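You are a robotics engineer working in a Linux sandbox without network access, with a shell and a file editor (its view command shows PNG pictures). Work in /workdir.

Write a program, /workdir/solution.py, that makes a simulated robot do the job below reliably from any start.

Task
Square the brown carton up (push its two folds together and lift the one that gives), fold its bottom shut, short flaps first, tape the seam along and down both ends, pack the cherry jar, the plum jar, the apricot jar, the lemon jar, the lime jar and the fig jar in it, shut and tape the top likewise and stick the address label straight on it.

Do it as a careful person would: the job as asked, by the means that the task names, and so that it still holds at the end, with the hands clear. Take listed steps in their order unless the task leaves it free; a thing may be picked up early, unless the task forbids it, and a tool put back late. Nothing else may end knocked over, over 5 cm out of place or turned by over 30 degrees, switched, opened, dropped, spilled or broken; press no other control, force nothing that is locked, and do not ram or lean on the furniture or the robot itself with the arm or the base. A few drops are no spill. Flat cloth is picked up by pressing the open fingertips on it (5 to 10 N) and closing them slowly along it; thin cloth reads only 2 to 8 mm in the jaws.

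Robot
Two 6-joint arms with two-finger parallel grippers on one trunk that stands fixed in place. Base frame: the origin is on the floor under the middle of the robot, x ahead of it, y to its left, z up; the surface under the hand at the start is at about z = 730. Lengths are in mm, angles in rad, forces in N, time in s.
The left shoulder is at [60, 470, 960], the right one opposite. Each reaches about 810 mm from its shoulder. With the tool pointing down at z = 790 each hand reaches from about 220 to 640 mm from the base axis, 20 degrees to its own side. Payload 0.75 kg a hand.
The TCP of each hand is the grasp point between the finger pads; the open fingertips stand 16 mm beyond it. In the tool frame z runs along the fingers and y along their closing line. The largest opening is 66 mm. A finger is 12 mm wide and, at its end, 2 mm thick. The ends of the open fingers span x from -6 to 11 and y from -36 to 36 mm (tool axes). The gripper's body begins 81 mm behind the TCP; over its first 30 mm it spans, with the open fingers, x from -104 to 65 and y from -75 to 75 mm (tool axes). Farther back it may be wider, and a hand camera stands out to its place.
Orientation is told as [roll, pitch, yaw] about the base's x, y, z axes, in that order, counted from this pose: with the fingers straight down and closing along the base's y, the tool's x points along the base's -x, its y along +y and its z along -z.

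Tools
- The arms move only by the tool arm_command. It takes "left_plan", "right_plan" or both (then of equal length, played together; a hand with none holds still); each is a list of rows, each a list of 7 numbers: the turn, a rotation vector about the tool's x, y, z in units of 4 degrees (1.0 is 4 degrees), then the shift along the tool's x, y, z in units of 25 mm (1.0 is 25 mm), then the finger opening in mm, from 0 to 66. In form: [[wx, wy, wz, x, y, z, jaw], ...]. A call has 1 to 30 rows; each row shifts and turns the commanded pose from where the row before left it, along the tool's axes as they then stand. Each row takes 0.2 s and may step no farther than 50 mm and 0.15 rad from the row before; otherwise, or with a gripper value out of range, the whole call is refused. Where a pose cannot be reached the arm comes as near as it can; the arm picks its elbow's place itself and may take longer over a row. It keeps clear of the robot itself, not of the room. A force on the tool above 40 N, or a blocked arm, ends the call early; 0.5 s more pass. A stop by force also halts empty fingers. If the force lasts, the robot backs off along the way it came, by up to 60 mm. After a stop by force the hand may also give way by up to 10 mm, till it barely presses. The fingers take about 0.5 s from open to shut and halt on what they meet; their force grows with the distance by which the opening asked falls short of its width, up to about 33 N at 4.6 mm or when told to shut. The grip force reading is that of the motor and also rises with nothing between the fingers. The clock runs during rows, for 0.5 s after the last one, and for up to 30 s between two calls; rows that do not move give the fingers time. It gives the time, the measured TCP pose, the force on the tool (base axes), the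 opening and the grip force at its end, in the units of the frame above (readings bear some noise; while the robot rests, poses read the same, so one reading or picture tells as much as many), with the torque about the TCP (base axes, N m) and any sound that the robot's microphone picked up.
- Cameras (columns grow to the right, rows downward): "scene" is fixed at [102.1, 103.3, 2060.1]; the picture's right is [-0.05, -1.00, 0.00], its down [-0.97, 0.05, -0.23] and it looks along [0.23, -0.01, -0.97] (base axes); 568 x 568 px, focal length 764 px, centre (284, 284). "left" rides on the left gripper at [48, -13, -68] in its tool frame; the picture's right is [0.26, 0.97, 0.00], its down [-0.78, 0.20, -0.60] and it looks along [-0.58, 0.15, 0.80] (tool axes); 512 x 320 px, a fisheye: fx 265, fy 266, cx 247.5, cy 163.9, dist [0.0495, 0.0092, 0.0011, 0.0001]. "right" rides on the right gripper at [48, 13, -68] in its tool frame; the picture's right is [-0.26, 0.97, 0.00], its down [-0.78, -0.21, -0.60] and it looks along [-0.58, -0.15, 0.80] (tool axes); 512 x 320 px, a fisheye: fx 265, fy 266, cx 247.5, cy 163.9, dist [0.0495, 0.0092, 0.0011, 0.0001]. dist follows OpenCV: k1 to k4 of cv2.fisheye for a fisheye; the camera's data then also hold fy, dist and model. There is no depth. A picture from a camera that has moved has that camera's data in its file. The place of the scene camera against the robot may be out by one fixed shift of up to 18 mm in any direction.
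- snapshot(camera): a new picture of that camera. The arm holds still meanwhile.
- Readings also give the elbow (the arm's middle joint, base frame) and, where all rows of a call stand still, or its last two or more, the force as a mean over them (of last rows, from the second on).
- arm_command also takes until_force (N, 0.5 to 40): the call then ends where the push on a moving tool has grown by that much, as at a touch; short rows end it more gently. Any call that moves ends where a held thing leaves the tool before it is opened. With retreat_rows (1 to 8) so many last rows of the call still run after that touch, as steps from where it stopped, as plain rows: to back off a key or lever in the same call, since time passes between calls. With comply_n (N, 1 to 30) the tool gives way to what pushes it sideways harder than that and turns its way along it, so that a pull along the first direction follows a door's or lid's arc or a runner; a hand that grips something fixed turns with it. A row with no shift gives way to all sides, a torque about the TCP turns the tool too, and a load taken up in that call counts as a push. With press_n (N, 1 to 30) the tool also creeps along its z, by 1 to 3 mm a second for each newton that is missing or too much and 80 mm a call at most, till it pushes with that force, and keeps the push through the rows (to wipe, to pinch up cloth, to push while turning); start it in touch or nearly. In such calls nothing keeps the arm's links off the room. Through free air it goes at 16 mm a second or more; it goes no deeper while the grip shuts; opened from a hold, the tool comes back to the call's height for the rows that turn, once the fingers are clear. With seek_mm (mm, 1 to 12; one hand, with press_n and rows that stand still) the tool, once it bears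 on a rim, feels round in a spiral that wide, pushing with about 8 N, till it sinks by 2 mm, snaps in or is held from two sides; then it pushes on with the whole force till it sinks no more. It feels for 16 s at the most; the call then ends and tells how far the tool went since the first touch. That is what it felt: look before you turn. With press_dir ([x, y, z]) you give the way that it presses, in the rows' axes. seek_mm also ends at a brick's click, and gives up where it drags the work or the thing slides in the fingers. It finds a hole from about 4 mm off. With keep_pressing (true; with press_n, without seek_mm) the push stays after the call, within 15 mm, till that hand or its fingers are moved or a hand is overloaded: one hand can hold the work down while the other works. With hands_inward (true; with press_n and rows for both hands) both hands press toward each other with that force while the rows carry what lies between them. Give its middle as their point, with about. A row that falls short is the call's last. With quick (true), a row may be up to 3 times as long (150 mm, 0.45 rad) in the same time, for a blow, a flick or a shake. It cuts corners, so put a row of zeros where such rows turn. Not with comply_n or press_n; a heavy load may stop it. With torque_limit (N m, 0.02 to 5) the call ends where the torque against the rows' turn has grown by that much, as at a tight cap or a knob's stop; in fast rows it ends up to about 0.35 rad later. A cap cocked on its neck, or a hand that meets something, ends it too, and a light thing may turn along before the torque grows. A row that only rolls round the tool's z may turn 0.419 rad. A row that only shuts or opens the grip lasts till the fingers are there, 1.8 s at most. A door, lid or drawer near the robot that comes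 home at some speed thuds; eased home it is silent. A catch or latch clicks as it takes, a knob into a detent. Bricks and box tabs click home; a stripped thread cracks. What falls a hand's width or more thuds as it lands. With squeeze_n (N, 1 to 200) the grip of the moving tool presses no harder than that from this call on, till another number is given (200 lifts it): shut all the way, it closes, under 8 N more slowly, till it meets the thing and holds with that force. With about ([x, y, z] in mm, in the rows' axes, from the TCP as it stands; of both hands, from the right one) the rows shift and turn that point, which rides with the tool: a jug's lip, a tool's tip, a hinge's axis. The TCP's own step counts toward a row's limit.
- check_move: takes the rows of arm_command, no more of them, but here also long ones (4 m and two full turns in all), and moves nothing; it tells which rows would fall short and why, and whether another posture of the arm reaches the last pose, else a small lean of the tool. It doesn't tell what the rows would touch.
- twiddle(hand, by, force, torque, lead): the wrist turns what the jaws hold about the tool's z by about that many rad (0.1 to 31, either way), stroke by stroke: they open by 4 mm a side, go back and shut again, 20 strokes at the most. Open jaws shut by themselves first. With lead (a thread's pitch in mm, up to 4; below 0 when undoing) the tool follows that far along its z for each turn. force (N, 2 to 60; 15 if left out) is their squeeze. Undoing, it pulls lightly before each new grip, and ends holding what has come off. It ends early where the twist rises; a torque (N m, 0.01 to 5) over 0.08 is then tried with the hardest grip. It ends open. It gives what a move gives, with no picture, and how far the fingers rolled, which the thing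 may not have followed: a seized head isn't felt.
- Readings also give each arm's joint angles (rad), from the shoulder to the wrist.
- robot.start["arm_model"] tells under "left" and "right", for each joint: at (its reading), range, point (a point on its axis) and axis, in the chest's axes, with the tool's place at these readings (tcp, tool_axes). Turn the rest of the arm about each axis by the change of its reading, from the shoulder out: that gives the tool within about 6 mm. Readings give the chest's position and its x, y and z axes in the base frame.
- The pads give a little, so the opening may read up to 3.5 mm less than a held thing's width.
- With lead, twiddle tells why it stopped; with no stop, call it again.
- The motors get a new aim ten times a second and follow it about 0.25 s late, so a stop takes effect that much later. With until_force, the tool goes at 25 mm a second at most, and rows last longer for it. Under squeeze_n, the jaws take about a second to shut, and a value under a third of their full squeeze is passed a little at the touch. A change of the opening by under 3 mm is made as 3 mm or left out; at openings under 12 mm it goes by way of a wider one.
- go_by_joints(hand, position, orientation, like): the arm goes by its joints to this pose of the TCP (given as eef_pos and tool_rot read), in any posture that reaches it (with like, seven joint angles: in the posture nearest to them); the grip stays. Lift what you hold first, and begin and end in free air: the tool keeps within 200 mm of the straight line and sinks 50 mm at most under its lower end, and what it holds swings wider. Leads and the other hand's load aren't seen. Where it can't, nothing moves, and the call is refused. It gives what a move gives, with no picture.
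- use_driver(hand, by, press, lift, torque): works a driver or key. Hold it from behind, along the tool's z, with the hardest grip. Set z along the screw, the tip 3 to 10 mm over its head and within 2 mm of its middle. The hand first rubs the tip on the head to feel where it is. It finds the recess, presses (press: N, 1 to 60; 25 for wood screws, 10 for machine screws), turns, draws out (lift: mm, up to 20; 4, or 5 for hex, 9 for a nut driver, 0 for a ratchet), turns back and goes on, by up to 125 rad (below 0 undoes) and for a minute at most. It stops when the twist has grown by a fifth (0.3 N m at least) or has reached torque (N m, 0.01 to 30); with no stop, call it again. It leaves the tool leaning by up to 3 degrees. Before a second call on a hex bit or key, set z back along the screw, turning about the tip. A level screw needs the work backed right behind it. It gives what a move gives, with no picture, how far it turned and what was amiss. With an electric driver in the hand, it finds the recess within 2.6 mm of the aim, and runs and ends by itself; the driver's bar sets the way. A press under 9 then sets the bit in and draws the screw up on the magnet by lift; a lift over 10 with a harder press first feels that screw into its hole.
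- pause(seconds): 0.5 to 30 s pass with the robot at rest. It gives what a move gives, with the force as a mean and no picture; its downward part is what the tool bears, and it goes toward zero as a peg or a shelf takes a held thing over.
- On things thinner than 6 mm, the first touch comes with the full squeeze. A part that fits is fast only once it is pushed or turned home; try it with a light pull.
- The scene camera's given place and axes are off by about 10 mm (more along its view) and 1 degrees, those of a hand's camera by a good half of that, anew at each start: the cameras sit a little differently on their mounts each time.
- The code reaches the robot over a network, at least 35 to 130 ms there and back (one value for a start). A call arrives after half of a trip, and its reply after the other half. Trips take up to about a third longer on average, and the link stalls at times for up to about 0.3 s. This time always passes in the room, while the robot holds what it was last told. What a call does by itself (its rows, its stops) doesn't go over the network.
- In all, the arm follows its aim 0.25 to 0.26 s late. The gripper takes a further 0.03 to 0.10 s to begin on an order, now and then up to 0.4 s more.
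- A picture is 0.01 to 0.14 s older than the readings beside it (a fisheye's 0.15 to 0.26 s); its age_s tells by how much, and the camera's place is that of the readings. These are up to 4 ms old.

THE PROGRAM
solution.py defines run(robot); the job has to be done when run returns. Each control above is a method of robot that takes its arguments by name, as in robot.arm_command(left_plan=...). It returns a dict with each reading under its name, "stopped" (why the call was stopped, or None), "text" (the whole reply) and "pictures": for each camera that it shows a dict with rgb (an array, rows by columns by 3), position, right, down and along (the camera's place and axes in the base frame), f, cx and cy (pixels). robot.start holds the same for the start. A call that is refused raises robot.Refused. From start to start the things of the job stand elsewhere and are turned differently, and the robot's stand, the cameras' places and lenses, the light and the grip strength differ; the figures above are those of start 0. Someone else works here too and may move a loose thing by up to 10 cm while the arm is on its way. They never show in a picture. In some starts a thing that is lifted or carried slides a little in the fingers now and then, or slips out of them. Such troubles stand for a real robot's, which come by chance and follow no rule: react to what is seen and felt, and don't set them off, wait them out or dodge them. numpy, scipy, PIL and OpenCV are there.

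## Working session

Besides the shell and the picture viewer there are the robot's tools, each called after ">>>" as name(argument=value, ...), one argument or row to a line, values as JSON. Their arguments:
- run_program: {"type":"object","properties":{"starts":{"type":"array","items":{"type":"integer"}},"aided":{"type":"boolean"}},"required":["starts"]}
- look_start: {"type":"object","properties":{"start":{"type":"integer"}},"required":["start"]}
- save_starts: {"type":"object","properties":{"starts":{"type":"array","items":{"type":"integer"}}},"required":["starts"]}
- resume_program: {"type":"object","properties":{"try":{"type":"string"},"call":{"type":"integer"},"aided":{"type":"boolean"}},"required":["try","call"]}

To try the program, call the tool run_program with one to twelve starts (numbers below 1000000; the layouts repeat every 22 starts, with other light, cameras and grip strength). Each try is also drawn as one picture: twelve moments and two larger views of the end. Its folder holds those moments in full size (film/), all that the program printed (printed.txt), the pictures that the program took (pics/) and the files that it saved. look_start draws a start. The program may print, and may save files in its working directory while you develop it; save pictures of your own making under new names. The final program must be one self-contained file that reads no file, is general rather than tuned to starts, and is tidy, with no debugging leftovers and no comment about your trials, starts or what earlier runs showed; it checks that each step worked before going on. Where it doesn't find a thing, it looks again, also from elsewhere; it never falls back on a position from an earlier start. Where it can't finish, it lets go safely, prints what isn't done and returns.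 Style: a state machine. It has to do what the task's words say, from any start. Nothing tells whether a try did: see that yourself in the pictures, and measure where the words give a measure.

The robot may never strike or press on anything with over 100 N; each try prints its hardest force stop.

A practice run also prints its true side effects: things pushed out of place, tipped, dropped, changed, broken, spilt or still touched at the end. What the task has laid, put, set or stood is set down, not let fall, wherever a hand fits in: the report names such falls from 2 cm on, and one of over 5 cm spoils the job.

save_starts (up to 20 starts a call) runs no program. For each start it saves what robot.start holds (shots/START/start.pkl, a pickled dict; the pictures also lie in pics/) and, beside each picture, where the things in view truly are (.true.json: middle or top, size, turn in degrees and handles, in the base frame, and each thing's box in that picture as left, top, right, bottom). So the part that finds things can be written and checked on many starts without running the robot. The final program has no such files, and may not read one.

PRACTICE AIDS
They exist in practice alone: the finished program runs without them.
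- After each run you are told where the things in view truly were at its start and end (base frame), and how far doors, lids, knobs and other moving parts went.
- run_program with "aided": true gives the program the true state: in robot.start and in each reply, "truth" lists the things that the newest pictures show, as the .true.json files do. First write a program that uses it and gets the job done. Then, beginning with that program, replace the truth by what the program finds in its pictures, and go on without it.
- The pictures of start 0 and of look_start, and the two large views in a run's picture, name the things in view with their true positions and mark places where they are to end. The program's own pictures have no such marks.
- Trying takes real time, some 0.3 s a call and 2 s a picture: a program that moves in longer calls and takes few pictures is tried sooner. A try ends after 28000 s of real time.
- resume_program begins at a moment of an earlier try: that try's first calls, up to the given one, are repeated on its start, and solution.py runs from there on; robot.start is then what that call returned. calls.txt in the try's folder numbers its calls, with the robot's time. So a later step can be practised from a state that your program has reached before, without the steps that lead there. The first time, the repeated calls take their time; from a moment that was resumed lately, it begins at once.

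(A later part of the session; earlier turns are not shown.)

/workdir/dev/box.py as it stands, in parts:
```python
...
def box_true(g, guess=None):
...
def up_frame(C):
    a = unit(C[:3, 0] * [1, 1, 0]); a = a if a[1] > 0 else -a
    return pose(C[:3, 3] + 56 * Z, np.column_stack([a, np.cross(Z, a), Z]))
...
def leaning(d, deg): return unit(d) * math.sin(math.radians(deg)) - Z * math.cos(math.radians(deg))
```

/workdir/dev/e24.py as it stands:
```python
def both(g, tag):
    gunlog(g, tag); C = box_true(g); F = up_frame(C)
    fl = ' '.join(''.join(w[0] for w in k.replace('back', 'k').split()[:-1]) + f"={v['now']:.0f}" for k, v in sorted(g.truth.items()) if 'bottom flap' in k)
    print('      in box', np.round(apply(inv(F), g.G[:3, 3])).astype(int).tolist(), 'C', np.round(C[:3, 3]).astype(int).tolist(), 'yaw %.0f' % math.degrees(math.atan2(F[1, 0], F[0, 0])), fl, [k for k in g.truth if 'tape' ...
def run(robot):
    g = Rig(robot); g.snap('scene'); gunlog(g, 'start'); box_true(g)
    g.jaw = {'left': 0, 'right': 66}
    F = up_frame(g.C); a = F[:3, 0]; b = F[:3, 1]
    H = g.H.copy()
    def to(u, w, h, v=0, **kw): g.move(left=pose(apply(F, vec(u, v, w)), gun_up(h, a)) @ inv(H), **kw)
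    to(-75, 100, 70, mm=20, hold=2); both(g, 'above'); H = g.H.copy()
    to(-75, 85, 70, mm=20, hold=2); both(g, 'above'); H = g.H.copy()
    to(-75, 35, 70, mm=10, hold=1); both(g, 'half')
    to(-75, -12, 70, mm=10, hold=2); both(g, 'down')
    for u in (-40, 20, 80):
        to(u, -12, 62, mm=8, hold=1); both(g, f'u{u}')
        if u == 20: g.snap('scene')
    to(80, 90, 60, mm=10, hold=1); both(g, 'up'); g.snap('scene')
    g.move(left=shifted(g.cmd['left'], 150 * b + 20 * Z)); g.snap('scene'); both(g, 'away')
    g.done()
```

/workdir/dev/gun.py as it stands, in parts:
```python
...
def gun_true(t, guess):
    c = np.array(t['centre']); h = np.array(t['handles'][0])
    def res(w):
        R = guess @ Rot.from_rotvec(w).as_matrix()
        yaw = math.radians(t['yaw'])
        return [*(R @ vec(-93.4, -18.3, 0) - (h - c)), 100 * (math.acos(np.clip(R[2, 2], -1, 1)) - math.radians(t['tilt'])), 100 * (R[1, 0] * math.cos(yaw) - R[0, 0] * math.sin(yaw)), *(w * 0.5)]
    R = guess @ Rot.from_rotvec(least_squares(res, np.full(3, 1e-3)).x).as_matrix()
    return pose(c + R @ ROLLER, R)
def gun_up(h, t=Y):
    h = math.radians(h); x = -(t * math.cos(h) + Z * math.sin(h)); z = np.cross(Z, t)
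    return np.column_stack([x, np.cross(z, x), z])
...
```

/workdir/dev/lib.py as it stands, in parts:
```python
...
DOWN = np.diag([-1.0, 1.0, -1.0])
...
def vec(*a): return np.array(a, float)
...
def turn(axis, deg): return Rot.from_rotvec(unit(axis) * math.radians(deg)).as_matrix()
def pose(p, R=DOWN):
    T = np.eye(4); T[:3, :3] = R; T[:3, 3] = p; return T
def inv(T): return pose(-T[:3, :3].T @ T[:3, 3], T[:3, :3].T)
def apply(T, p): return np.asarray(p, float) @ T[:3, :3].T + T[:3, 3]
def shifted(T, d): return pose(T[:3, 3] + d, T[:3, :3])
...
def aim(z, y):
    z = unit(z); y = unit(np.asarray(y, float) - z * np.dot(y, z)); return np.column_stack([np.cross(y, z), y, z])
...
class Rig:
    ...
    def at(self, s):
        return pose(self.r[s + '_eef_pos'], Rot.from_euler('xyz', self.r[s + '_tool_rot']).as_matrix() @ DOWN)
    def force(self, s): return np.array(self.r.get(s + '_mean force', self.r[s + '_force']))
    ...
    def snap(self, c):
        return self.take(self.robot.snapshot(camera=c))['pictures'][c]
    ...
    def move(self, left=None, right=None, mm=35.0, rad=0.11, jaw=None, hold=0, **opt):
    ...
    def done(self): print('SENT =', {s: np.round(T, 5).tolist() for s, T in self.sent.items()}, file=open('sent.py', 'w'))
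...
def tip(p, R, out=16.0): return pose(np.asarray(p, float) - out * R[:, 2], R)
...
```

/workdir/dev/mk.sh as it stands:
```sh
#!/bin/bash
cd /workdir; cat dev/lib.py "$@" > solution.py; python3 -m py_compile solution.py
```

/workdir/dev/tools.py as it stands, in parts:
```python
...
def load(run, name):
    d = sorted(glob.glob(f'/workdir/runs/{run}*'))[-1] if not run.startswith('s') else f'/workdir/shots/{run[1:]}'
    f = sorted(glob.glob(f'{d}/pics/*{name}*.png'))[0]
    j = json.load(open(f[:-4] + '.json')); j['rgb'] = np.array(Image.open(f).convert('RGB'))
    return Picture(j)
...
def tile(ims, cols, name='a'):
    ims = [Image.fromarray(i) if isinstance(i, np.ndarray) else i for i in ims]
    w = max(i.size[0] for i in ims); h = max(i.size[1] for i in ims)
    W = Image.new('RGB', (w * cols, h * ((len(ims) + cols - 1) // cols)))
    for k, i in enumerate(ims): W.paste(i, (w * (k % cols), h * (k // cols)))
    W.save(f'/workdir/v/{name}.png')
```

>>> resume_program(
  try="035_start0",
  call=168,
  aided=true,
)

```text
start 0: the program ran to its end; ended at 301 s after 13 calls; force stops 0; side effects: pc gun is still touched; picture: runs/036_start0/film.png
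truly, at the start (base frame, mm): cherry jar middle [352.0, -91.0, 753.0], turned 42.0 degrees; brown carton inside top [357.0, 255.0, 808.0], turned -90.0 degrees; plum jar middle [296.0, -181.0, 753.0], turned 144.0 degrees; apricot jar middle [512.0, -121.0, 753.0], turned -179.0 degrees; lemon jar middle [577.0, 97.0, 753.0], turned -28.0 degrees; lime jar middle [504.0, -38.0, 753.0], turned -81.0 degrees; fig jar middle [438.0, -191.0, 753.0], turned 176.0 degrees; address label middle [624.0, -114.0, 805.0], turned -76.0 degrees; brown carton back wall middle [406.0, 105.0, 741.0], turned to 178.0 degrees (shut 90.0, open 0.0); brown carton back bottom flap middle [312.0, 105.0, 741.0], turned to 0.0 degrees (shut 90.0, open 0.0); brown carton right wall middle [406.0, 75.0, 734.0], turned to 2.0 degrees (shut 90.0, open 0.0); brown carton right bottom flap middle [316.0, 75.0, 734.0], turned to -0.0 degrees (shut 90.0, open 0.0); brown carton back top flap middle [500.0, 105.0, 741.0], turned to 0.0 degrees (shut 90.0, open 0.0); brown carton left wall middle [407.0, 285.0, 738.0], turned to 2.0 degrees (shut 90.0, open 0.0); brown carton front bottom flap middle [313.0, 255.0, 732.0], turned to 0.0 degrees (shut 90.0, open 0.0); brown carton left bottom flap middle [317.0, 285.0, 738.0], turned to 0.0 degrees (shut 90.0, open 0.0)
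truly, at the end (base frame, mm): brown carton middle [313.0, 211.0, 861.0], turned -146.0 degrees; cherry jar middle [352.0, -92.0, 753.0], turned 43.0 degrees; brown carton inside top [355.0, 147.0, 911.0], turned -146.0 degrees; plum jar middle [296.0, -181.0, 753.0], turned 144.0 degrees; apricot jar middle [512.0, -121.0, 753.0], turned -179.0 degrees; lemon jar middle [577.0, 97.0, 753.0], turned -28.0 degrees; lime jar middle [504.0, -38.0, 753.0], turned -81.0 degrees; fig jar middle [438.0, -191.0, 753.0], turned 176.0 degrees; address label middle [624.0, -114.0, 805.0], turned -76.0 degrees; red tape gun middle [362.0, 329.0, 1170.0], turned -146.0 degrees; growing cup middle [295.0, -335.0, 752.0], turned -90.0 degrees; growing cup middle [385.0, -335.0, 752.0], turned -90.0 degrees; brown carton front bottom flap middle [326.0, 191.0, 946.0], turned to 40.2 degrees (shut 90.0, open 0.0); brown carton left bottom flap middle [409.0, 185.0, 914.0], turned to 88.3 degrees (shut 90.0, open 0.0); brown carton right bottom flap middle [296.0, 107.0, 914.0], turned to 88.7 degrees (shut 90.0, open 0.0); brown carton back bottom flap middle [376.0, 106.0, 940.0], turned to 53.2 degrees (shut 90.0, open 0.0)
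truly, parts that move: brown carton back wall turns from 90 (shut) to 0 (open) degrees: 178 at the start, 92 to 178 on the way, 92.1 at the end; brown carton back bottom flap turns from 90 (shut) to 0 (open) degrees: 0 at the start, 0 to 90.4 on the way, 53.2 at the end; brown carton right wall turns from 90 (shut) to 0 (open) degrees: 2 at the start, 2 to 88 on the way, 87.9 at the end; brown carton right bottom flap turns from 90 (shut) to 0 (open) degrees: -0 at the start, -0 to 90.1 on the way, 88.7 at the end; brown carton back top flap turns from 90 (shut) to 0 (open) degrees: 0 at the start, 0 to 0 on the way, 0 at the end; brown carton left wall turns from 90 (shut) to 0 (open) degrees: 2 at the start, 2 to 88 on the way, 87.8 at the end; brown carton front bottom flap turns from 90 (shut) to 0 (open) degrees: 0 at the start, 0 to 90.3 on the way, 40.2 at the end; brown carton left bottom flap turns from 90 (shut) to 0 (open) degrees: 0 at the start, 0 to 90.1 on the way, 88.3 at the end
8, -57, -6] [-1, 1, 7] M [-0.03, -0.16, -0.05]
[284] above | L [330, 110, 1200] e[1, -1, -10] 1.7d F[4, -6, -2] g20
      roller [296, 105, 1007] h 80 axis [-0.53, 0.85, 0.02] in tool [-188, -58, -4] [-3, 1, 7] M [0.15, -0.14, 0.03]
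      in box [-71, 2, 90] C [356, 143, 861] yaw 34 kb=53 fb=45 lb=88 rb=89 ['red tape gun']
[285] above | L [328, 111, 1188] e[-1, 0, -7] 1.3d F[1, -1, -1] g20
      roller [295, 105, 995] h 80 axis [-0.57, 0.82, 0.02] in tool [-187, -59, -4] [-2, 2, 7] M [0.26, -0.07, 0.03]
      in box [-72, 2, 78] C [356, 143, 861] yaw 34 kb=53 fb=45 lb=88 rb=89 ['red tape gun']
[287] half | L [328, 111, 1138] e[0, 0, -7] 1.2d F[-2, 0, 3] g20
      roller [293, 108, 945] h 80 axis [-0.57, 0.82, 0.03] in tool [-187, -60, -6] [0, 1, 8] M [0.36, 0.15, 0.0]
      in box [-70, 2, 28] C [353, 143, 861] yaw 32 kb=79 fb=41 lb=89 rb=89 ['red tape gun']
[289] down | L [330, 114, 1123] e[2, 3, 25] 4.0d F[1, 2, 19] g20
      roller [297, 99, 930] h 77 axis [-0.59, 0.81, -0.02] in tool [-187, -59, -13] [1, 0, 7] M [0.23, 0.38, -0.06]
      in box [-71, -6, 13] C [354, 142, 861] yaw 32 kb=90 fb=41 lb=90 rb=90 ['red tape gun']
[291] u-40 | L [379, 144, 1104] e[0, 0, 12] 4.3d F[-4, 1, 8] g21
      roller [300, 104, 929] h 67 axis [-0.57, 0.82, -0.0] in tool [-191, -42, -11] [0, 0, 2] M [-0.55, 0.97, 0.14]
      in box [-66, -5, 12] C [353, 143, 861] yaw 32 kb=90 fb=41 lb=90 rb=90 ['red tape gun']
[294] u20 | L [429, 178, 1101] e[0, 0, 9] 4.5d F[-5, 0, 7] g22
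      roller [346, 133, 930] h 65 axis [-0.58, 0.82, 0.0] in tool [-192, -36, -8] [0, 1, 1] M [-0.67, 0.94, 0.16]
      in box [-12, -5, 13] C [353, 143, 861] yaw 32 kb=90 fb=41 lb=90 rb=90 ['red tape gun']
[296] u80 | L [480, 210, 1100] e[1, -1, 9] 4.4d F[-6, 0, 7] g22
      roller [396, 166, 929] h 65 axis [-0.57, 0.82, -0.0] in tool [-192, -36, -9] [0, 1, 1] M [-0.59, 0.88, 0.18]
      in box [48, -4, 12] C [353, 143, 861] yaw 32 kb=90 fb=41 lb=90 rb=90 ['red tape gun']
[299] up | L [489, 215, 1180] e[4, 0, -11] 1.5d F[1, 0, -8] g20
      roller [424, 192, 997] h 73 axis [-0.58, 0.81, 0.03] in tool [-187, -56, -7] [0, 2, 7] M [0.04, -0.24, -0.1]
      in box [84, -2, 80] C [353, 147, 861] yaw 33 kb=53 fb=40 lb=88 ['red tape gun']
[301] away | L [403, 340, 1205] e[1, 0, -6] 0.5d F[6, 0, -3] g20
      roller [340, 316, 1022] h 73 axis [-0.58, 0.82, 0.02] in tool [-186, -58, -8] [0, 2, 7] M [0.05, -0.22, 0.16]
      in box [84, 148, 105] C [352, 147, 861] yaw 34 kb=53 fb=40 lb=88 rb=89 ['red tape gun']
```

```bash
cd /workdir; head -4 runs/036_start0/printed.txt; python3 - <<'EOF'
import sys; sys.path.insert(0,'dev')
from tools import *
fs=[f for f in sorted(glob.glob('runs/036_start0/pics/*scene.png'))][-4:]; print(fs)
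tile([Image.open(f).convert('RGB').crop((100,130,420,450)).resize((800,800),Image.LANCZOS).point(lambda v:255*(v/255)**0.7) for f in fs],2)
EOF
```

```text
[281] start | L [347, 14, 1214] e[0, 0, 0] 0.0d F[-4, 5, -8] g20
      roller [287, 87, 1041] h 107 axis [-0.23, 0.89, 0.39] in tool [-188, -57, -6] [-1, 1, 7] M [-0.03, -0.16, -0.05]
[284] above | L [330, 110, 1200] e[1, -1, -10] 1.7d F[4, -6, -2] g20
      roller [296, 105, 1007] h 80 axis [-0.53, 0.85, 0.02] in tool [-188, -58, -4] [-3, 1, 7] M [0.15, -0.14, 0.03]
['runs/036_start0/pics/217_scene.png', 'runs/036_start0/pics/224_scene.png', 'runs/036_start0/pics/227_scene.png', 'runs/036_start0/pics/229_scene.png']
```

View /workdir/v/a.png

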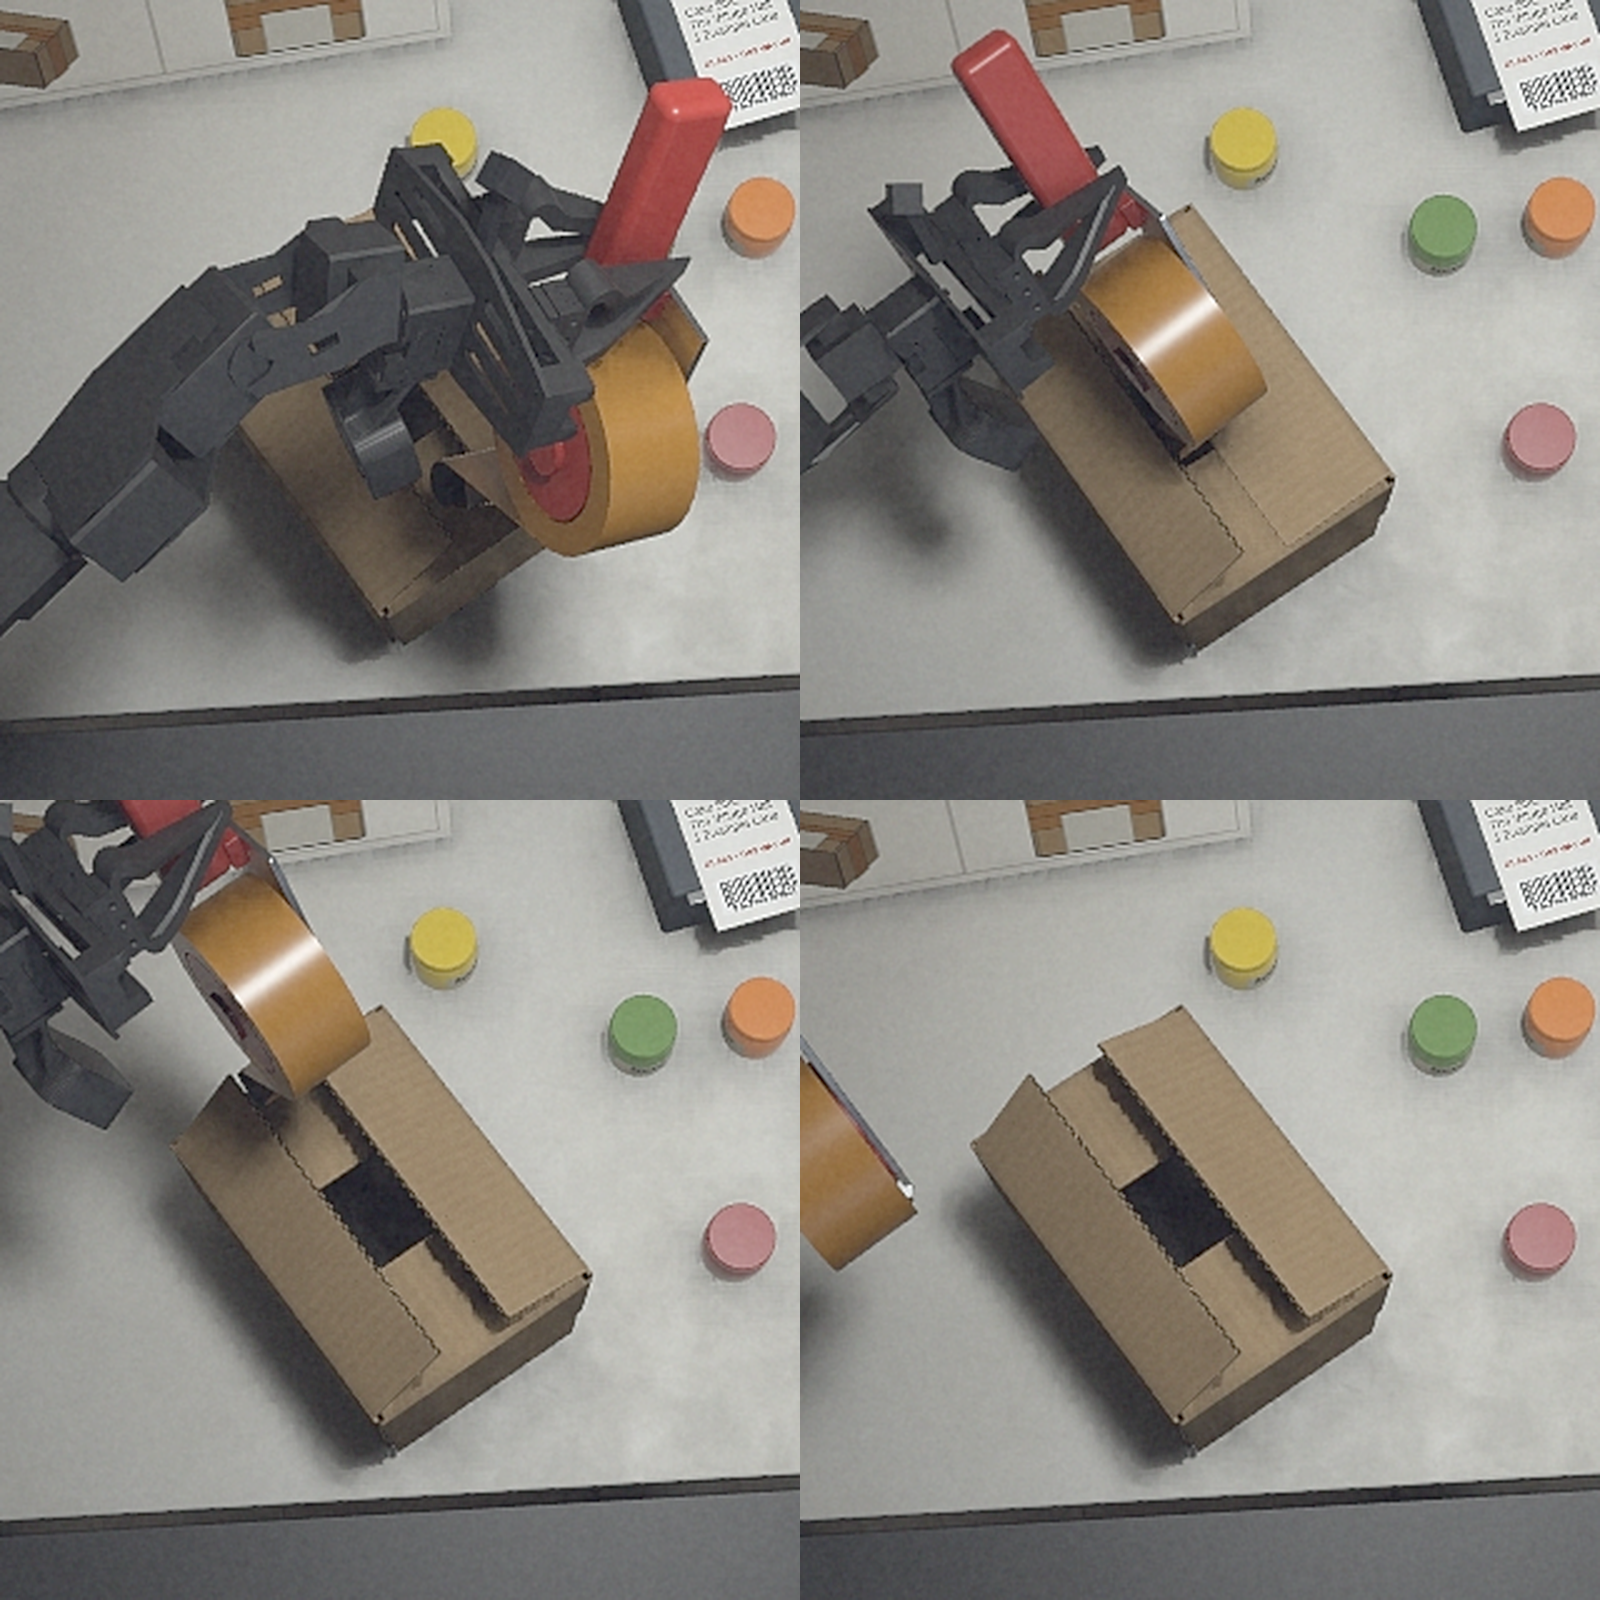

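```bash
cd /workdir
ls runs/035_start0/pics runs/00[5-8]*/pics | grep png | tr '\n' ' '; python3 - <<'EOF'
import sys; sys.path.insert(0,'dev')
from tools import *
p=load('035','206_left') if glob.glob('runs/035_start0/pics/206_left.png') else None
fs=sorted(glob.glob('runs/035_start0/pics/*left.png'))
print(fs)
EOF
```

```text
000_left.png 000_right.png 000_scene.png 000_left.png 000_right.png 000_scene.png 002_left.png 003_right.png 006_left.png 007_right.png 009_left.png 013_left.png 016_left.png 020_left.png 022_left.png 025_left.png 000_left.png 000_right.png 000_scene.png 007_scene.png 008_left.png 009_right.png 021_scene.png 022_right.png 024_scene.png 000_left.png 000_right.png 000_scene.png 002_left.png 006_left.png 008_left.png 013_left.png 014_scene.png 197_scene.png 205_left.png 210_left.png 213_scene.png 214_left.png ['runs/035_start0/pics/205_left.png', 'runs/035_start0/pics/210_left.png', 'runs/035_start0/pics/214_left.png']
```

```bash
cd /workdir; python3 - <<'EOF'
import sys; sys.path.insert(0,'dev')
from tools import *
fs=['runs/035_start0/pics/205_left.png']+sorted(glob.glob('runs/006*/pics/0[0-2][1-9]_left.png'))[:8]; print(fs)
tile([Image.open(f).convert('RGB').resize((666,416),Image.LANCZOS).point(lambda v:255*(v/255)**0.65) for f in fs],3)
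EOF
```

```text
['runs/035_start0/pics/205_left.png', 'runs/006_start0/pics/002_left.png', 'runs/006_start0/pics/006_left.png', 'runs/006_start0/pics/009_left.png', 'runs/006_start0/pics/013_left.png', 'runs/006_start0/pics/016_left.png', 'runs/006_start0/pics/022_left.png', 'runs/006_start0/pics/025_left.png']
```

View /workdir/v/a.png

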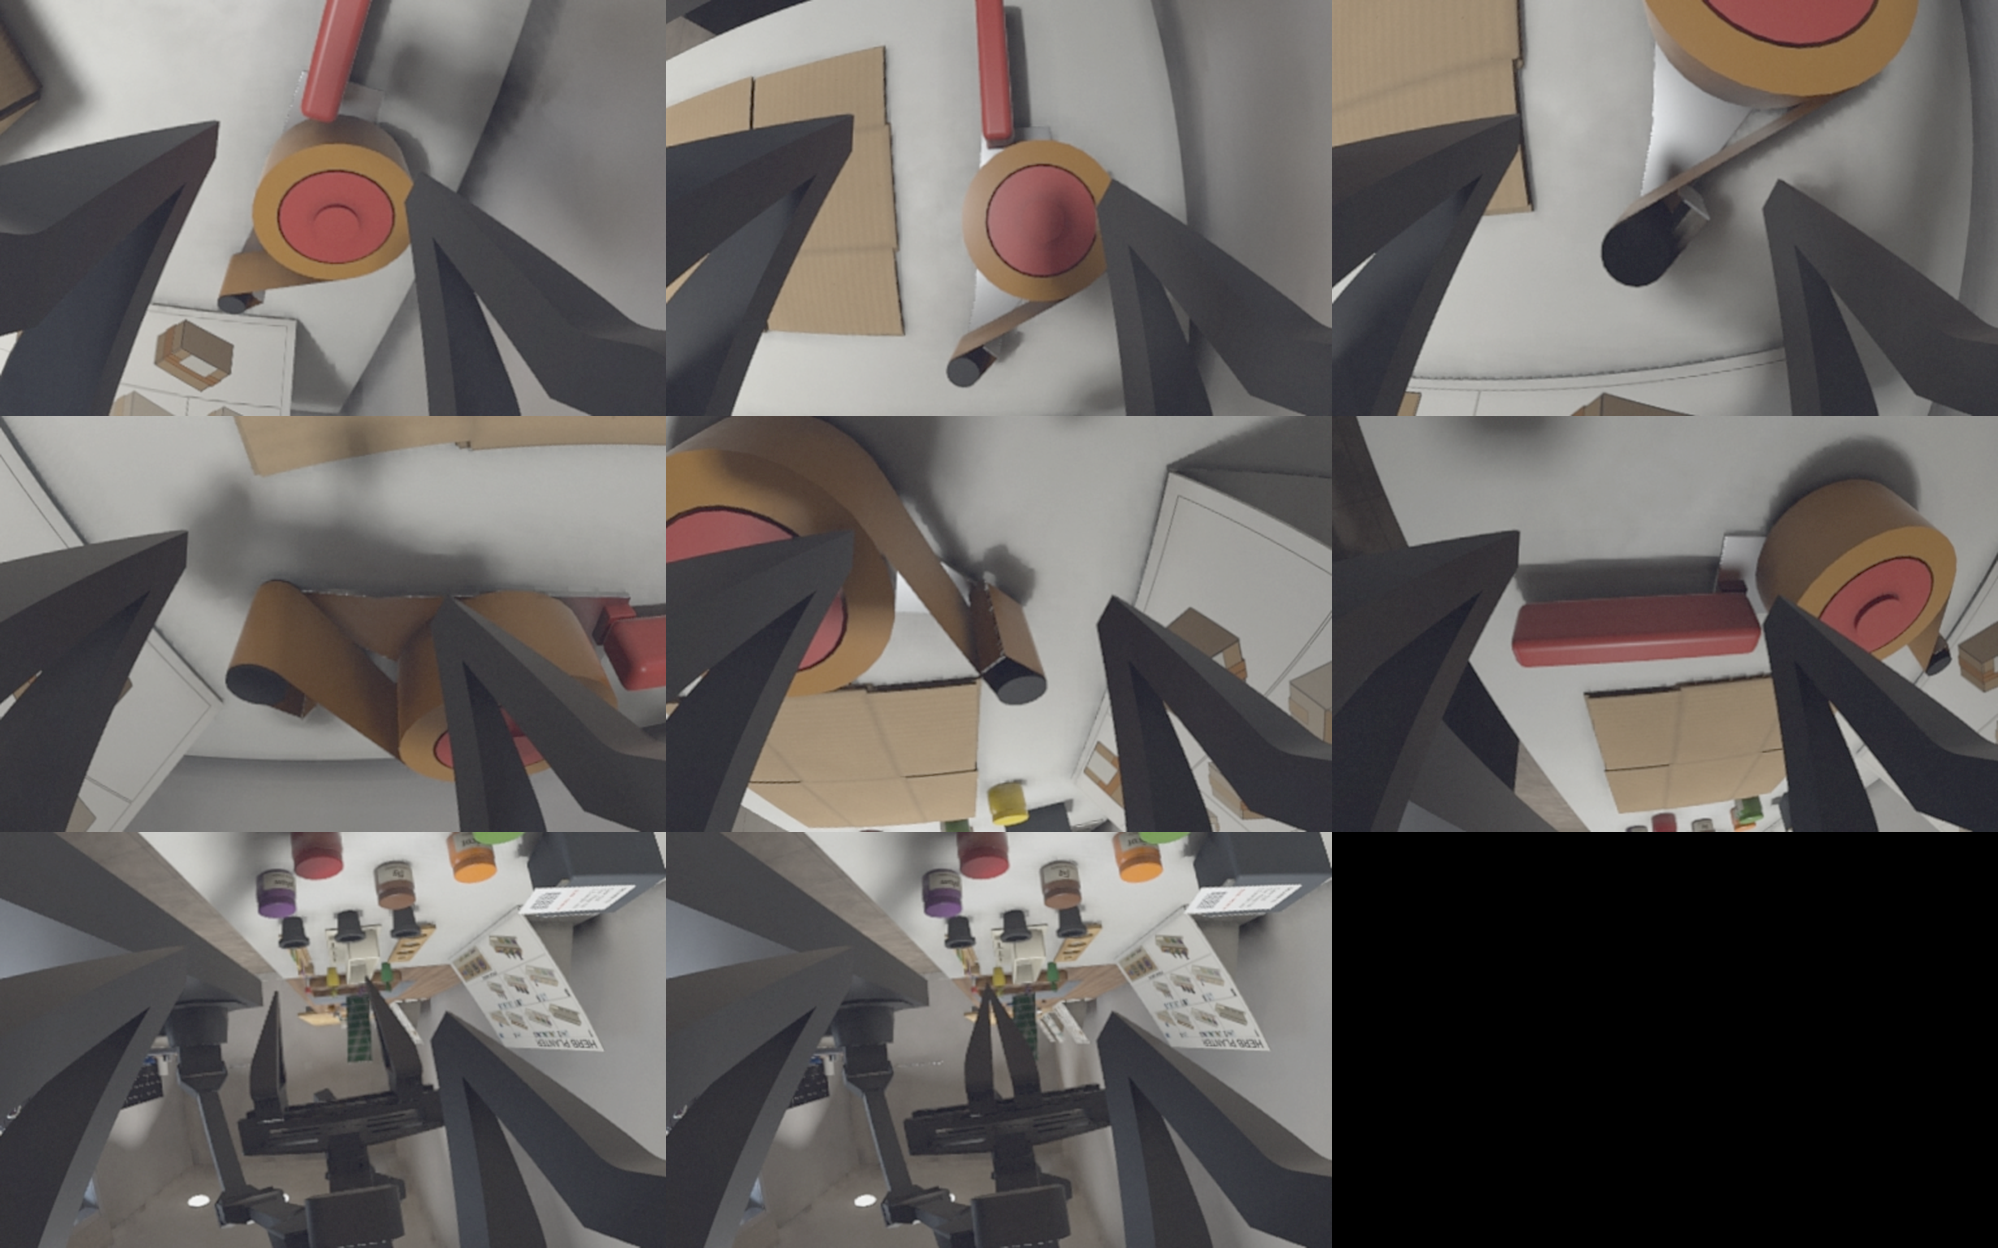

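```bash
cd /workdir; python3 - <<'EOF'
s=open('dev/e24.py').read()
a=s.index("    to(-75, 35, 70"); 
s=s[:a]+'''    to(-85, 60, 75, 12, mm=10, hold=1); both(g, 'half')
    to(-85, 35, 75, 8, mm=10, hold=1); both(g, 'half')
    to(-85, -15, 75, 5, mm=10, hold=2); both(g, 'down')
    for u in (-40, 20, 80, 125):
        to(u, -20, 75, 5, mm=8, hold=1); both(g, f'u{u}')
        if u == 20: g.snap('scene')
    to(110, 90, 70, mm=10, hold=1); both(g, 'up'); g.snap('scene')
    g.move(left=shifted(g.cmd['left'], 100 * b + 20 * Z)); g.snap('scene'); both(g, 'away')
    g.done()
'''
open('dev/e24.py','w').write(s)
EOF
sh dev/mk.sh dev/box.py dev/gun.py runs/035_start0/sent.py dev/e24.py
cat > dev/crop.py <<'EOF'
import sys; sys.path.insert(0,'/workdir/dev')
from tools import *
# crop.py run n [x0 y0 x1 y1] : last n scene pictures, cropped
d=sorted(glob.glob(f'/workdir/runs/{sys.argv[1]}*'))[-1]; n=int(sys.argv[2]); box=tuple(map(int,sys.argv[3:7])) or (100,130,420,450)
fs=sorted(glob.glob(d+'/pics/*scene.png'),key=lambda f:int(os.path.basename(f).split('_')[0]))[-n:]; print([os.path.basename(f) for f in fs])
c=min(n,3) if n!=4 else 2; w=min(640,1500//c)
tile([Image.open(f).convert('RGB').crop(box).resize((w,w*(box[3]-box[1])//(box[2]-box[0])),Image.LANCZOS).point(lambda v:255*(v/255)**0.7) for f in fs],c)
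EOF
```

```text
(no output)
```

>>> resume_program(
  try="035_start0",
  call=168,
  aided=true,
)

```text
start 0: the program ran to its end; ended at 303 s after 15 calls; force stops 0; side effects: pc gun is still touched; picture: runs/037_start0/film.png
truly, at the start (base frame, mm): cherry jar middle [352.0, -91.0, 753.0], turned 42.0 degrees; brown carton inside top [357.0, 255.0, 808.0], turned -90.0 degrees; plum jar middle [296.0, -181.0, 753.0], turned 144.0 degrees; apricot jar middle [512.0, -121.0, 753.0], turned -179.0 degrees; lemon jar middle [577.0, 97.0, 753.0], turned -28.0 degrees; lime jar middle [504.0, -38.0, 753.0], turned -81.0 degrees; fig jar middle [438.0, -191.0, 753.0], turned 176.0 degrees; address label middle [624.0, -114.0, 805.0], turned -76.0 degrees; brown carton back wall middle [406.0, 105.0, 741.0], turned to 178.0 degrees (shut 90.0, open 0.0); brown carton back bottom flap middle [312.0, 105.0, 741.0], turned to 0.0 degrees (shut 90.0, open 0.0); brown carton right wall middle [406.0, 75.0, 734.0], turned to 2.0 degrees (shut 90.0, open 0.0); brown carton right bottom flap middle [316.0, 75.0, 734.0], turned to -0.0 degrees (shut 90.0, open 0.0); brown carton back top flap middle [500.0, 105.0, 741.0], turned to 0.0 degrees (shut 90.0, open 0.0); brown carton left wall middle [407.0, 285.0, 738.0], turned to 2.0 degrees (shut 90.0, open 0.0); brown carton front bottom flap middle [313.0, 255.0, 732.0], turned to 0.0 degrees (shut 90.0, open 0.0); brown carton left bottom flap middle [317.0, 285.0, 738.0], turned to 0.0 degrees (shut 90.0, open 0.0)
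truly, at the end (base frame, mm): brown carton middle [318.0, 205.0, 861.0], turned -147.0 degrees; cherry jar middle [352.0, -92.0, 753.0], turned 43.0 degrees; brown carton inside top [360.0, 141.0, 911.0], turned -147.0 degrees; plum jar middle [296.0, -181.0, 753.0], turned 144.0 degrees; apricot jar middle [512.0, -121.0, 753.0], turned -179.0 degrees; lemon jar middle [577.0, 97.0, 753.0], turned -28.0 degrees; lime jar middle [504.0, -38.0, 753.0], turned -81.0 degrees; fig jar middle [438.0, -191.0, 753.0], turned 176.0 degrees; address label middle [624.0, -114.0, 805.0], turned -76.0 degrees; red tape gun middle [393.0, 292.0, 1171.0], turned -160.0 degrees; growing cup middle [295.0, -335.0, 752.0], turned -90.0 degrees; growing cup middle [385.0, -335.0, 752.0], turned -90.0 degrees; brown carton front bottom flap middle [335.0, 180.0, 940.0], turned to 52.7 degrees (shut 90.0, open 0.0); brown carton left bottom flap middle [415.0, 178.0, 914.0], turned to 88.7 degrees (shut 90.0, open 0.0); brown carton right bottom flap middle [301.0, 100.0, 914.0], turned to 88.7 degrees (shut 90.0, open 0.0); brown carton right wall middle [269.0, 80.0, 861.0], turned to 87.8 degrees (shut 90.0, open 0.0)
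truly, parts that move: brown carton back wall turns from 90 (shut) to 0 (open) degrees: 178 at the start, 92.3 to 178 on the way, 92.3 at the end; brown carton back bottom flap turns from 90 (shut) to 0 (open) degrees: 0 at the start, 0 to 84.1 on the way, 53.2 at the end; brown carton right wall turns from 90 (shut) to 0 (open) degrees: 2 at the start, 2 to 88 on the way, 87.8 at the end; brown carton right bottom flap turns from 90 (shut) to 0 (open) degrees: -0 at the start, -0 to 90.4 on the way, 88.7 at the end; brown carton back top flap turns from 90 (shut) to 0 (open) degrees: 0 at the start, 0 to 0 on the way, 0 at the end; brown carton left wall turns from 90 (shut) to 0 (open) degrees: 2 at the start, 2 to 2 on the way, 2 at the end; brown carton front bottom flap turns from 90 (shut) to 0 (open) degrees: 0 at the start, 0 to 90.4 on the way, 52.7 at the end; brown carton left bottom flap turns from 90 (shut) to 0 (open) degrees: 0 at the start, 0 to 90.1 on the way, 88.7 at the end
t its end (1 is at the shoulder); short by 9.0 mm and 0.017 rad)']
[287] half | L [308, 108, 1172] e[0, 0, 0] 0.0d F[3, -2, 0] g20
      roller [286, 110, 976] h 82 axis [-0.55, 0.83, 0.02] in tool [-187, -61, -6] [-1, 1, 8] M [0.24, -0.12, -0.06]
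      in box [-77, 11, 59] C [356, 143, 861] yaw 33 kb=53 fb=50 lb=88 rb=89 ['red tape gun']
  !! path fails left -0.06 [ 0.97 -0.35  2.23  3.11  0.27  0.43]
  note: ['left hand out of reach, approached as far as the arm can: row 3 (row 3: joint 4 at its end (1 is at the shoulder); short by 10.0 mm and 0.017 rad)']
[288] down | L [307, 107, 1154] e[0, 0, 0] 0.0d F[-1, 2, 3] g20
      roller [285, 107, 958] h 81 axis [-0.54, 0.84, -0.0] in tool [-188, -60, -6] [-1, 1, 7] M [0.45, 0.12, -0.04]
      in box [-79, 13, 41] C [358, 140, 862] yaw 34 kb=62 fb=67 lb=89 rb=89 ['red tape gun']
[291] u-40 | L [336, 126, 1121] e[-4, 0, 28] 6.6d F[-4, -1, 24] g20
      roller [294, 119, 930] h 79 axis [-0.58, 0.82, 0.04] in tool [-186, -53, -26] [3, -4, 6] M [-0.35, 1.3, 0.02]
      in box [-64, 22, 13] C [361, 136, 861] yaw 34 kb=84 fb=90 lb=90 rb=90 ['red tape gun']
[294] u20 | L [389, 156, 1106] e[-1, -3, 13] 6.0d F[-8, 2, 12] g24
      roller [311, 134, 931] h 73 axis [-0.55, 0.83, 0.07] in tool [-191, -14, -28] [1, -4, -6] M [-0.46, 1.52, 0.03]
      in box [-42, 24, 14] C [360, 138, 861] yaw 34 kb=84 fb=90 lb=90 rb=90 ['red tape gun']
[296] u80 | L [438, 188, 1104] e[-1, -4, 11] 6.0d F[-8, 1, 12] g24
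      roller [358, 163, 930] h 71 axis [-0.54, 0.84, 0.05] in tool [-191, -10, -27] [0, -4, -7] M [-0.48, 1.54, 0.02]
      in box [12, 23, 13] C [361, 137, 861] yaw 34 kb=83 fb=90 lb=90 rb=90 ['red tape gun']
[298] u125 | L [477, 213, 1103] e[0, -4, 10] 6.1d F[-7, -1, 12] g24
      roller [397, 188, 930] h 71 axis [-0.54, 0.84, 0.05] in tool [-190, -10, -25] [0, -3, -7] M [-0.65, 1.43, 0.13]
      in box [59, 23, 13] C [361, 137, 861] yaw 34 kb=83 fb=90 lb=90 rb=90 ['red tape gun']
[301] up | L [487, 212, 1184] e[6, -2, -16] 1.7d F[1, 0, -8] g19
      roller [443, 221, 995] h 83 axis [-0.51, 0.86, 0.09] in tool [-184, -59, -21] [-3, -3, 7] M [-0.02, -0.21, -0.11]
      in box [116, 20, 78] C [357, 141, 861] yaw 33 kb=53 fb=53 lb=89 rb=89 ['red tape gun']
[303] away | L [430, 293, 1210] e[4, -4, -10] 1.1d F[6, 0, -3] g19
      roller [385, 299, 1022] h 83 axis [-0.5, 0.86, 0.07] in tool [-183, -57, -22] [-4, -3, 7] M [0.02, -0.19, 0.12]
      in box [112, 116, 105] C [357, 141, 861] yaw 34 fb=53 lb=89 rb=89 ['red tape gun']
```

```bash
cd /workdir; cat >> dev/gun.py <<'EOF'
def both(g, tag):
    t = g.truth.get('red tape gun'); C = box_true(g); F = up_frame(C); A = g.at('left')
    s = f"[{g.r['time']:.0f}] {tag} F{np.round(F[:3,:3].T @ g.force('left')).astype(int).tolist()} g{g.r['left_finger_gap']:.0f} RF{np.round(g.force('right')).astype(int).tolist()}"
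    if t:
        g.G = gun_true(t, A[:3, :3] @ DOWN); g.H = inv(A) @ g.G; B = inv(F) @ g.G
        s += f" roller {np.round(B[:3,3]).astype(int).tolist()} h{math.degrees(math.atan2(-B[2,0],-B[0,0])):.0f} ax{np.round(B[:3,2],2).tolist()}"
    fl = ' '.join(''.join(w[0] for w in k.replace('back', 'k').split()[:-1]) + f"={v['now']:.0f}" for k, v in sorted(g.truth.items()) if ('bottom flap' in k or 'top flap' in k) and v['now'] > 10)
    print(s, 'C', np.round(C[:3, 3]).astype(int).tolist(), 'yaw %.0f' % math.degrees(math.atan2(F[1, 0], F[0, 0])), fl, [k for k in g.truth if 'tape' in k and 'gun' not in k])
EOF
cat > dev/e25.py <<'EOF'
def run(robot):
    g = Rig(robot); g.snap('scene'); both(g, 'start')
    g.jaw = {'left': 0, 'right': 66}
    F = up_frame(g.C); H = g.H.copy()
    def G(u, w, h, v=0): return pose(apply(F, vec(u, v, w)), gun_up(h, F[:3, 0])) @ inv(H)
    def to(u, w, h, v=0, **kw): g.move(left=G(u, w, h, v), **kw)
    to(40, 120, 55, mm=20); 
    Hd = lambda h: tip(apply(F, vec(-80, 4, h)), turn(F[:3, 0], -4) @ aim(leaning(F[:3, 0], 45), -F[:3, 1]))
    g.move(right=[shifted(Hd(90), -60 * Y), Hd(90)]); g.move(right=Hd(15), mm=12, hold=1); both(g, 'half')
    F = pose([372, 70, 917], turn(Z, 33)); g.move(right=Hd(15), mm=10, hold=1); g.snap('scene'); both(g, 'dragged')
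    g.move(right=Hd(-15), mm=12, hold=1); both(g, 'held')
    F = up_frame(g.C)
    to(-30, 60, 55, mm=20, hold=2); both(g, 'above'); H = g.H.copy()
    to(-30, 35, 55, mm=20, hold=2); both(g, 'above'); H = g.H.copy()
    to(-30, 0, 55, mm=8, hold=2); both(g, 'down')
    for u in (10, 50, 90):
        to(u, -2, 55, mm=8, hold=1); both(g, f'u{u}')
    g.snap('right'); g.snap('scene')
    for u, w in ((125, -2), (135, -12), (125, -25), (112, -40), (110, -60)):
        to(u, w, 48, mm=6, hold=1); both(g, f'u{u} w{w}')
    g.snap('right'); g.snap('scene')
    g.done()
EOF
sh dev/mk.sh dev/box.py dev/gun.py runs/035_start0/sent.py dev/e25.py
```

```text
(no output)
```

>>> resume_program(
  try="035_start0",
  call=168,
  aided=true,
)

```text
start 0: the program ran to its end; ended at 312 s after 22 calls; force stops 0; side effects: pc carton front bottom is still touched; pc gun is still touched; picture: runs/038_start0/film.png
truly, at the start (base frame, mm): cherry jar middle [352.0, -91.0, 753.0], turned 42.0 degrees; brown carton inside top [357.0, 255.0, 808.0], turned -90.0 degrees; plum jar middle [296.0, -181.0, 753.0], turned 144.0 degrees; apricot jar middle [512.0, -121.0, 753.0], turned -179.0 degrees; lemon jar middle [577.0, 97.0, 753.0], turned -28.0 degrees; lime jar middle [504.0, -38.0, 753.0], turned -81.0 degrees; fig jar middle [438.0, -191.0, 753.0], turned 176.0 degrees; address label middle [624.0, -114.0, 805.0], turned -76.0 degrees; brown carton back wall middle [406.0, 105.0, 741.0], turned to 178.0 degrees (shut 90.0, open 0.0); brown carton back bottom flap middle [312.0, 105.0, 741.0], turned to 0.0 degrees (shut 90.0, open 0.0); brown carton right wall middle [406.0, 75.0, 734.0], turned to 2.0 degrees (shut 90.0, open 0.0); brown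 carton right bottom flap middle [316.0, 75.0, 734.0], turned to -0.0 degrees (shut 90.0, open 0.0); brown carton back top flap middle [500.0, 105.0, 741.0], turned to 0.0 degrees (shut 90.0, open 0.0); brown carton left wall middle [407.0, 285.0, 738.0], turned to 2.0 degrees (shut 90.0, open 0.0); brown carton front bottom flap middle [313.0, 255.0, 732.0], turned to 0.0 degrees (shut 90.0, open 0.0); brown carton left bottom flap middle [317.0, 285.0, 738.0], turned to 0.0 degrees (shut 90.0, open 0.0)
truly, at the end (base frame, mm): brown carton middle [309.0, 151.0, 861.0], turned -131.0 degrees; cherry jar middle [352.0, -92.0, 753.0], turned 43.0 degrees; brown carton inside top [367.0, 101.0, 911.0], turned -131.0 degrees; plum jar middle [296.0, -181.0, 753.0], turned 144.0 degrees; apricot jar middle [512.0, -121.0, 753.0], turned -179.0 degrees; lemon jar middle [577.0, 97.0, 753.0], turned -28.0 degrees; lime jar middle [504.0, -38.0, 753.0], turned -81.0 degrees; fig jar middle [438.0, -191.0, 753.0], turned 176.0 degrees; address label middle [624.0, -114.0, 805.0], turned -76.0 degrees; brown carton right bottom flap middle [322.0, 47.0, 913.0], turned to 90.1 degrees (shut 90.0, open 0.0); brown carton right wall middle [296.0, 18.0, 861.0], turned to 88.4 degrees (shut 90.0, open 0.0); red tape gun middle [478.0, 235.0, 991.0], turned -134.0 degrees; brown carton back bottom flap middle [394.0, 72.0, 917.0], turned to 90.3 degrees (shut 90.0, open 0.0); brown carton front bottom flap middle [338.0, 126.0, 917.0], turned to 90.3 degrees (shut 90.0, open 0.0); brown carton back wall middle [423.0, 47.0, 861.0], turned to 91.6 degrees (shut 90.0, open 0.0); brown carton right top flap middle [296.0, 18.0, 771.0], turned to -0.0 degrees (shut 90.0, open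 0.0)
truly, parts that move: brown carton back wall turns from 90 (shut) to 0 (open) degrees: 178 at the start, 91.5 to 178 on the way, 91.6 at the end; brown carton back bottom flap turns from 90 (shut) to 0 (open) degrees: 0 at the start, 0 to 90.3 on the way, 90.3 at the end; brown carton right wall turns from 90 (shut) to 0 (open) degrees: 2 at the start, 2 to 88.5 on the way, 88.4 at the end; brown carton right bottom flap turns from 90 (shut) to 0 (open) degrees: -0 at the start, -0 to 90.1 on the way, 90.1 at the end; brown carton back top flap turns from 90 (shut) to 0 (open) degrees: 0 at the start, 0 to 0 on the way, 0 at the end; brown carton left wall turns from 90 (shut) to 0 (open) degrees: 2 at the start, 2 to 2 on the way, 2 at the end; brown carton front bottom flap turns from 90 (shut) to 0 (open) degrees: 0 at the start, 0 to 90.3 on the way, 90.3 at the end; brown carton left bottom flap turns from 90 (shut) to 0 (open) degrees: 0 at the start, 0 to 89.3 on the way, 89.3 at the end
0.97, 0.02] C [363, 95, 861] yaw 49 kb=72 fb=76 rb=89 []
[293] held F[1, -2, -2] g20 RF[-4, -4, 19] roller [76, 28, 112] h58 ax[0.26, 0.97, 0.02] C [366, 98, 861] yaw 49 kb=86 fb=90 rb=90 []
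  !! path fails left -0.03 [ 0.73 -0.2   2.09  3.09  0.29  0.79]
  note: ['left hand out of reach, approached as far as the arm can: row 6 (row 6: joint 4 at its end (1 is at the shoulder); short by 18.0 mm and 0.052 rad)']
[295] above F[1, 0, -1] g20 RF[-4, -4, 20] roller [-7, 9, 58] h57 ax[0.04, 1.0, 0.03] C [366, 98, 861] yaw 49 kb=86 fb=90 rb=90 []
  !! path fails left -0.18 [ 0.77 -0.17  2.13  3.24  0.35  0.64]
  note: ['left hand out of reach, approached as far as the arm can: row 1 (row 1: joint 4 at its end (1 is at the shoulder); short by 19.0 mm and 0.017 rad)']
[296] above F[1, 1, 0] g20 RF[-5, -5, 22] roller [-10, 9, 52] h57 ax[0.04, 1.0, 0.03] C [366, 98, 861] yaw 49 kb=86 fb=90 rb=90 []
  !! path fails left -0.07 [ 0.74 -0.17  2.12  3.13  0.32  0.73]
  note: ['left hand out of reach, approached as far as the arm can: row 2 (row 2: joint 4 at its end (1 is at the shoulder); short by 8.0 mm and 0.017 rad)']
[297] down F[0, 0, 0] g20 RF[-4, -5, 21] roller [-12, 7, 36] h57 ax[0.05, 1.0, 0.04] C [366, 98, 861] yaw 49 kb=86 fb=90 rb=90 []
  !! path fails left -0.0 [ 0.73 -0.15  2.15  3.06  0.36  0.8 ]
  note: ['heard: rip']
[299] u10 F[1, 0, 9] g20 RF[-4, -4, 21] roller [-2, 0, 12] h50 ax[0.0, 1.0, 0.0] C [366, 98, 861] yaw 49 kb=90 fb=90 rb=90 []
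  note: ['heard: rip']
[301] u50 F[-3, 4, 5] g20 RF[-4, -4, 20] roller [32, 0, 13] h49 ax[-0.0, 1.0, 0.0] C [366, 98, 861] yaw 49 kb=90 fb=90 rb=90 []
  note: ['heard: rip']
[303] u90 F[-3, 5, 5] g20 RF[-3, -4, 21] roller [73, 0, 12] h49 ax[0.01, 1.0, -0.0] C [366, 98, 861] yaw 49 kb=90 fb=90 rb=90 []
  note: ['heard: rip']
[306] u125 w-2 F[-2, 6, 4] g20 RF[-4, -4, 20] roller [109, 2, 12] h42 ax[0.0, 1.0, -0.0] C [366, 98, 861] yaw 49 kb=90 fb=90 rb=90 []
[307] u135 w-12 F[-2, 4, -2] g20 RF[-4, -6, 20] roller [134, 5, -18] h47 ax[-0.0, 1.0, 0.04] C [366, 98, 861] yaw 49 kb=90 fb=90 rb=90 []
[309] u125 w-25 F[2, -1, 0] g20 RF[-3, -5, 20] roller [124, 6, -34] h48 ax[0.01, 1.0, 0.03] C [365, 99, 861] yaw 49 kb=90 fb=90 rb=90 []
  note: ['heard: snap']
[310] u112 w-40 F[7, -1, 1] g20 RF[-5, -5, 21] roller [124, 7, -48] h50 ax[0.01, 1.0, 0.04] C [365, 99, 861] yaw 49 kb=90 fb=90 rb=90 []
[312] u110 w-60 F[8, -1, 2] g20 RF[-4, -6, 21] roller [125, 9, -67] h50 ax[0.02, 1.0, 0.03] C [365, 99, 861] yaw 49 kb=90 fb=90 rb=90 []
```

```bash
cd /workdir
python3 - <<'EOF'
import sys; sys.path.insert(0,'dev')
from tools import *
fs=sorted(glob.glob('runs/038_start0/pics/2*.png'))[-4:]; print(fs)
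ims=[]
for f in fs:
    i=Image.open(f).convert('RGB')
    i=i.crop((120,130,420,400)).resize((800,720),Image.LANCZOS) if 'scene' in f else i.resize((800,500),Image.LANCZOS)
    ims.append(i.point(lambda v:255*(v/255)**0.7))
tile(ims,2)
EOF
tail -9 runs/038_start0/calls.txt
```

```text
['runs/038_start0/pics/231_right.png', 'runs/038_start0/pics/232_scene.png', 'runs/038_start0/pics/238_right.png', 'runs/038_start0/pics/239_scene.png']
182 302.8 s snapshot
183 302.9 s snapshot
184 305.8 s arm_command
185 307.2 s arm_command
186 308.7 s arm_command
187 310.3 s arm_command
188 311.9 s arm_command
189 312.1 s snapshot
190 312.2 s snapshot
```

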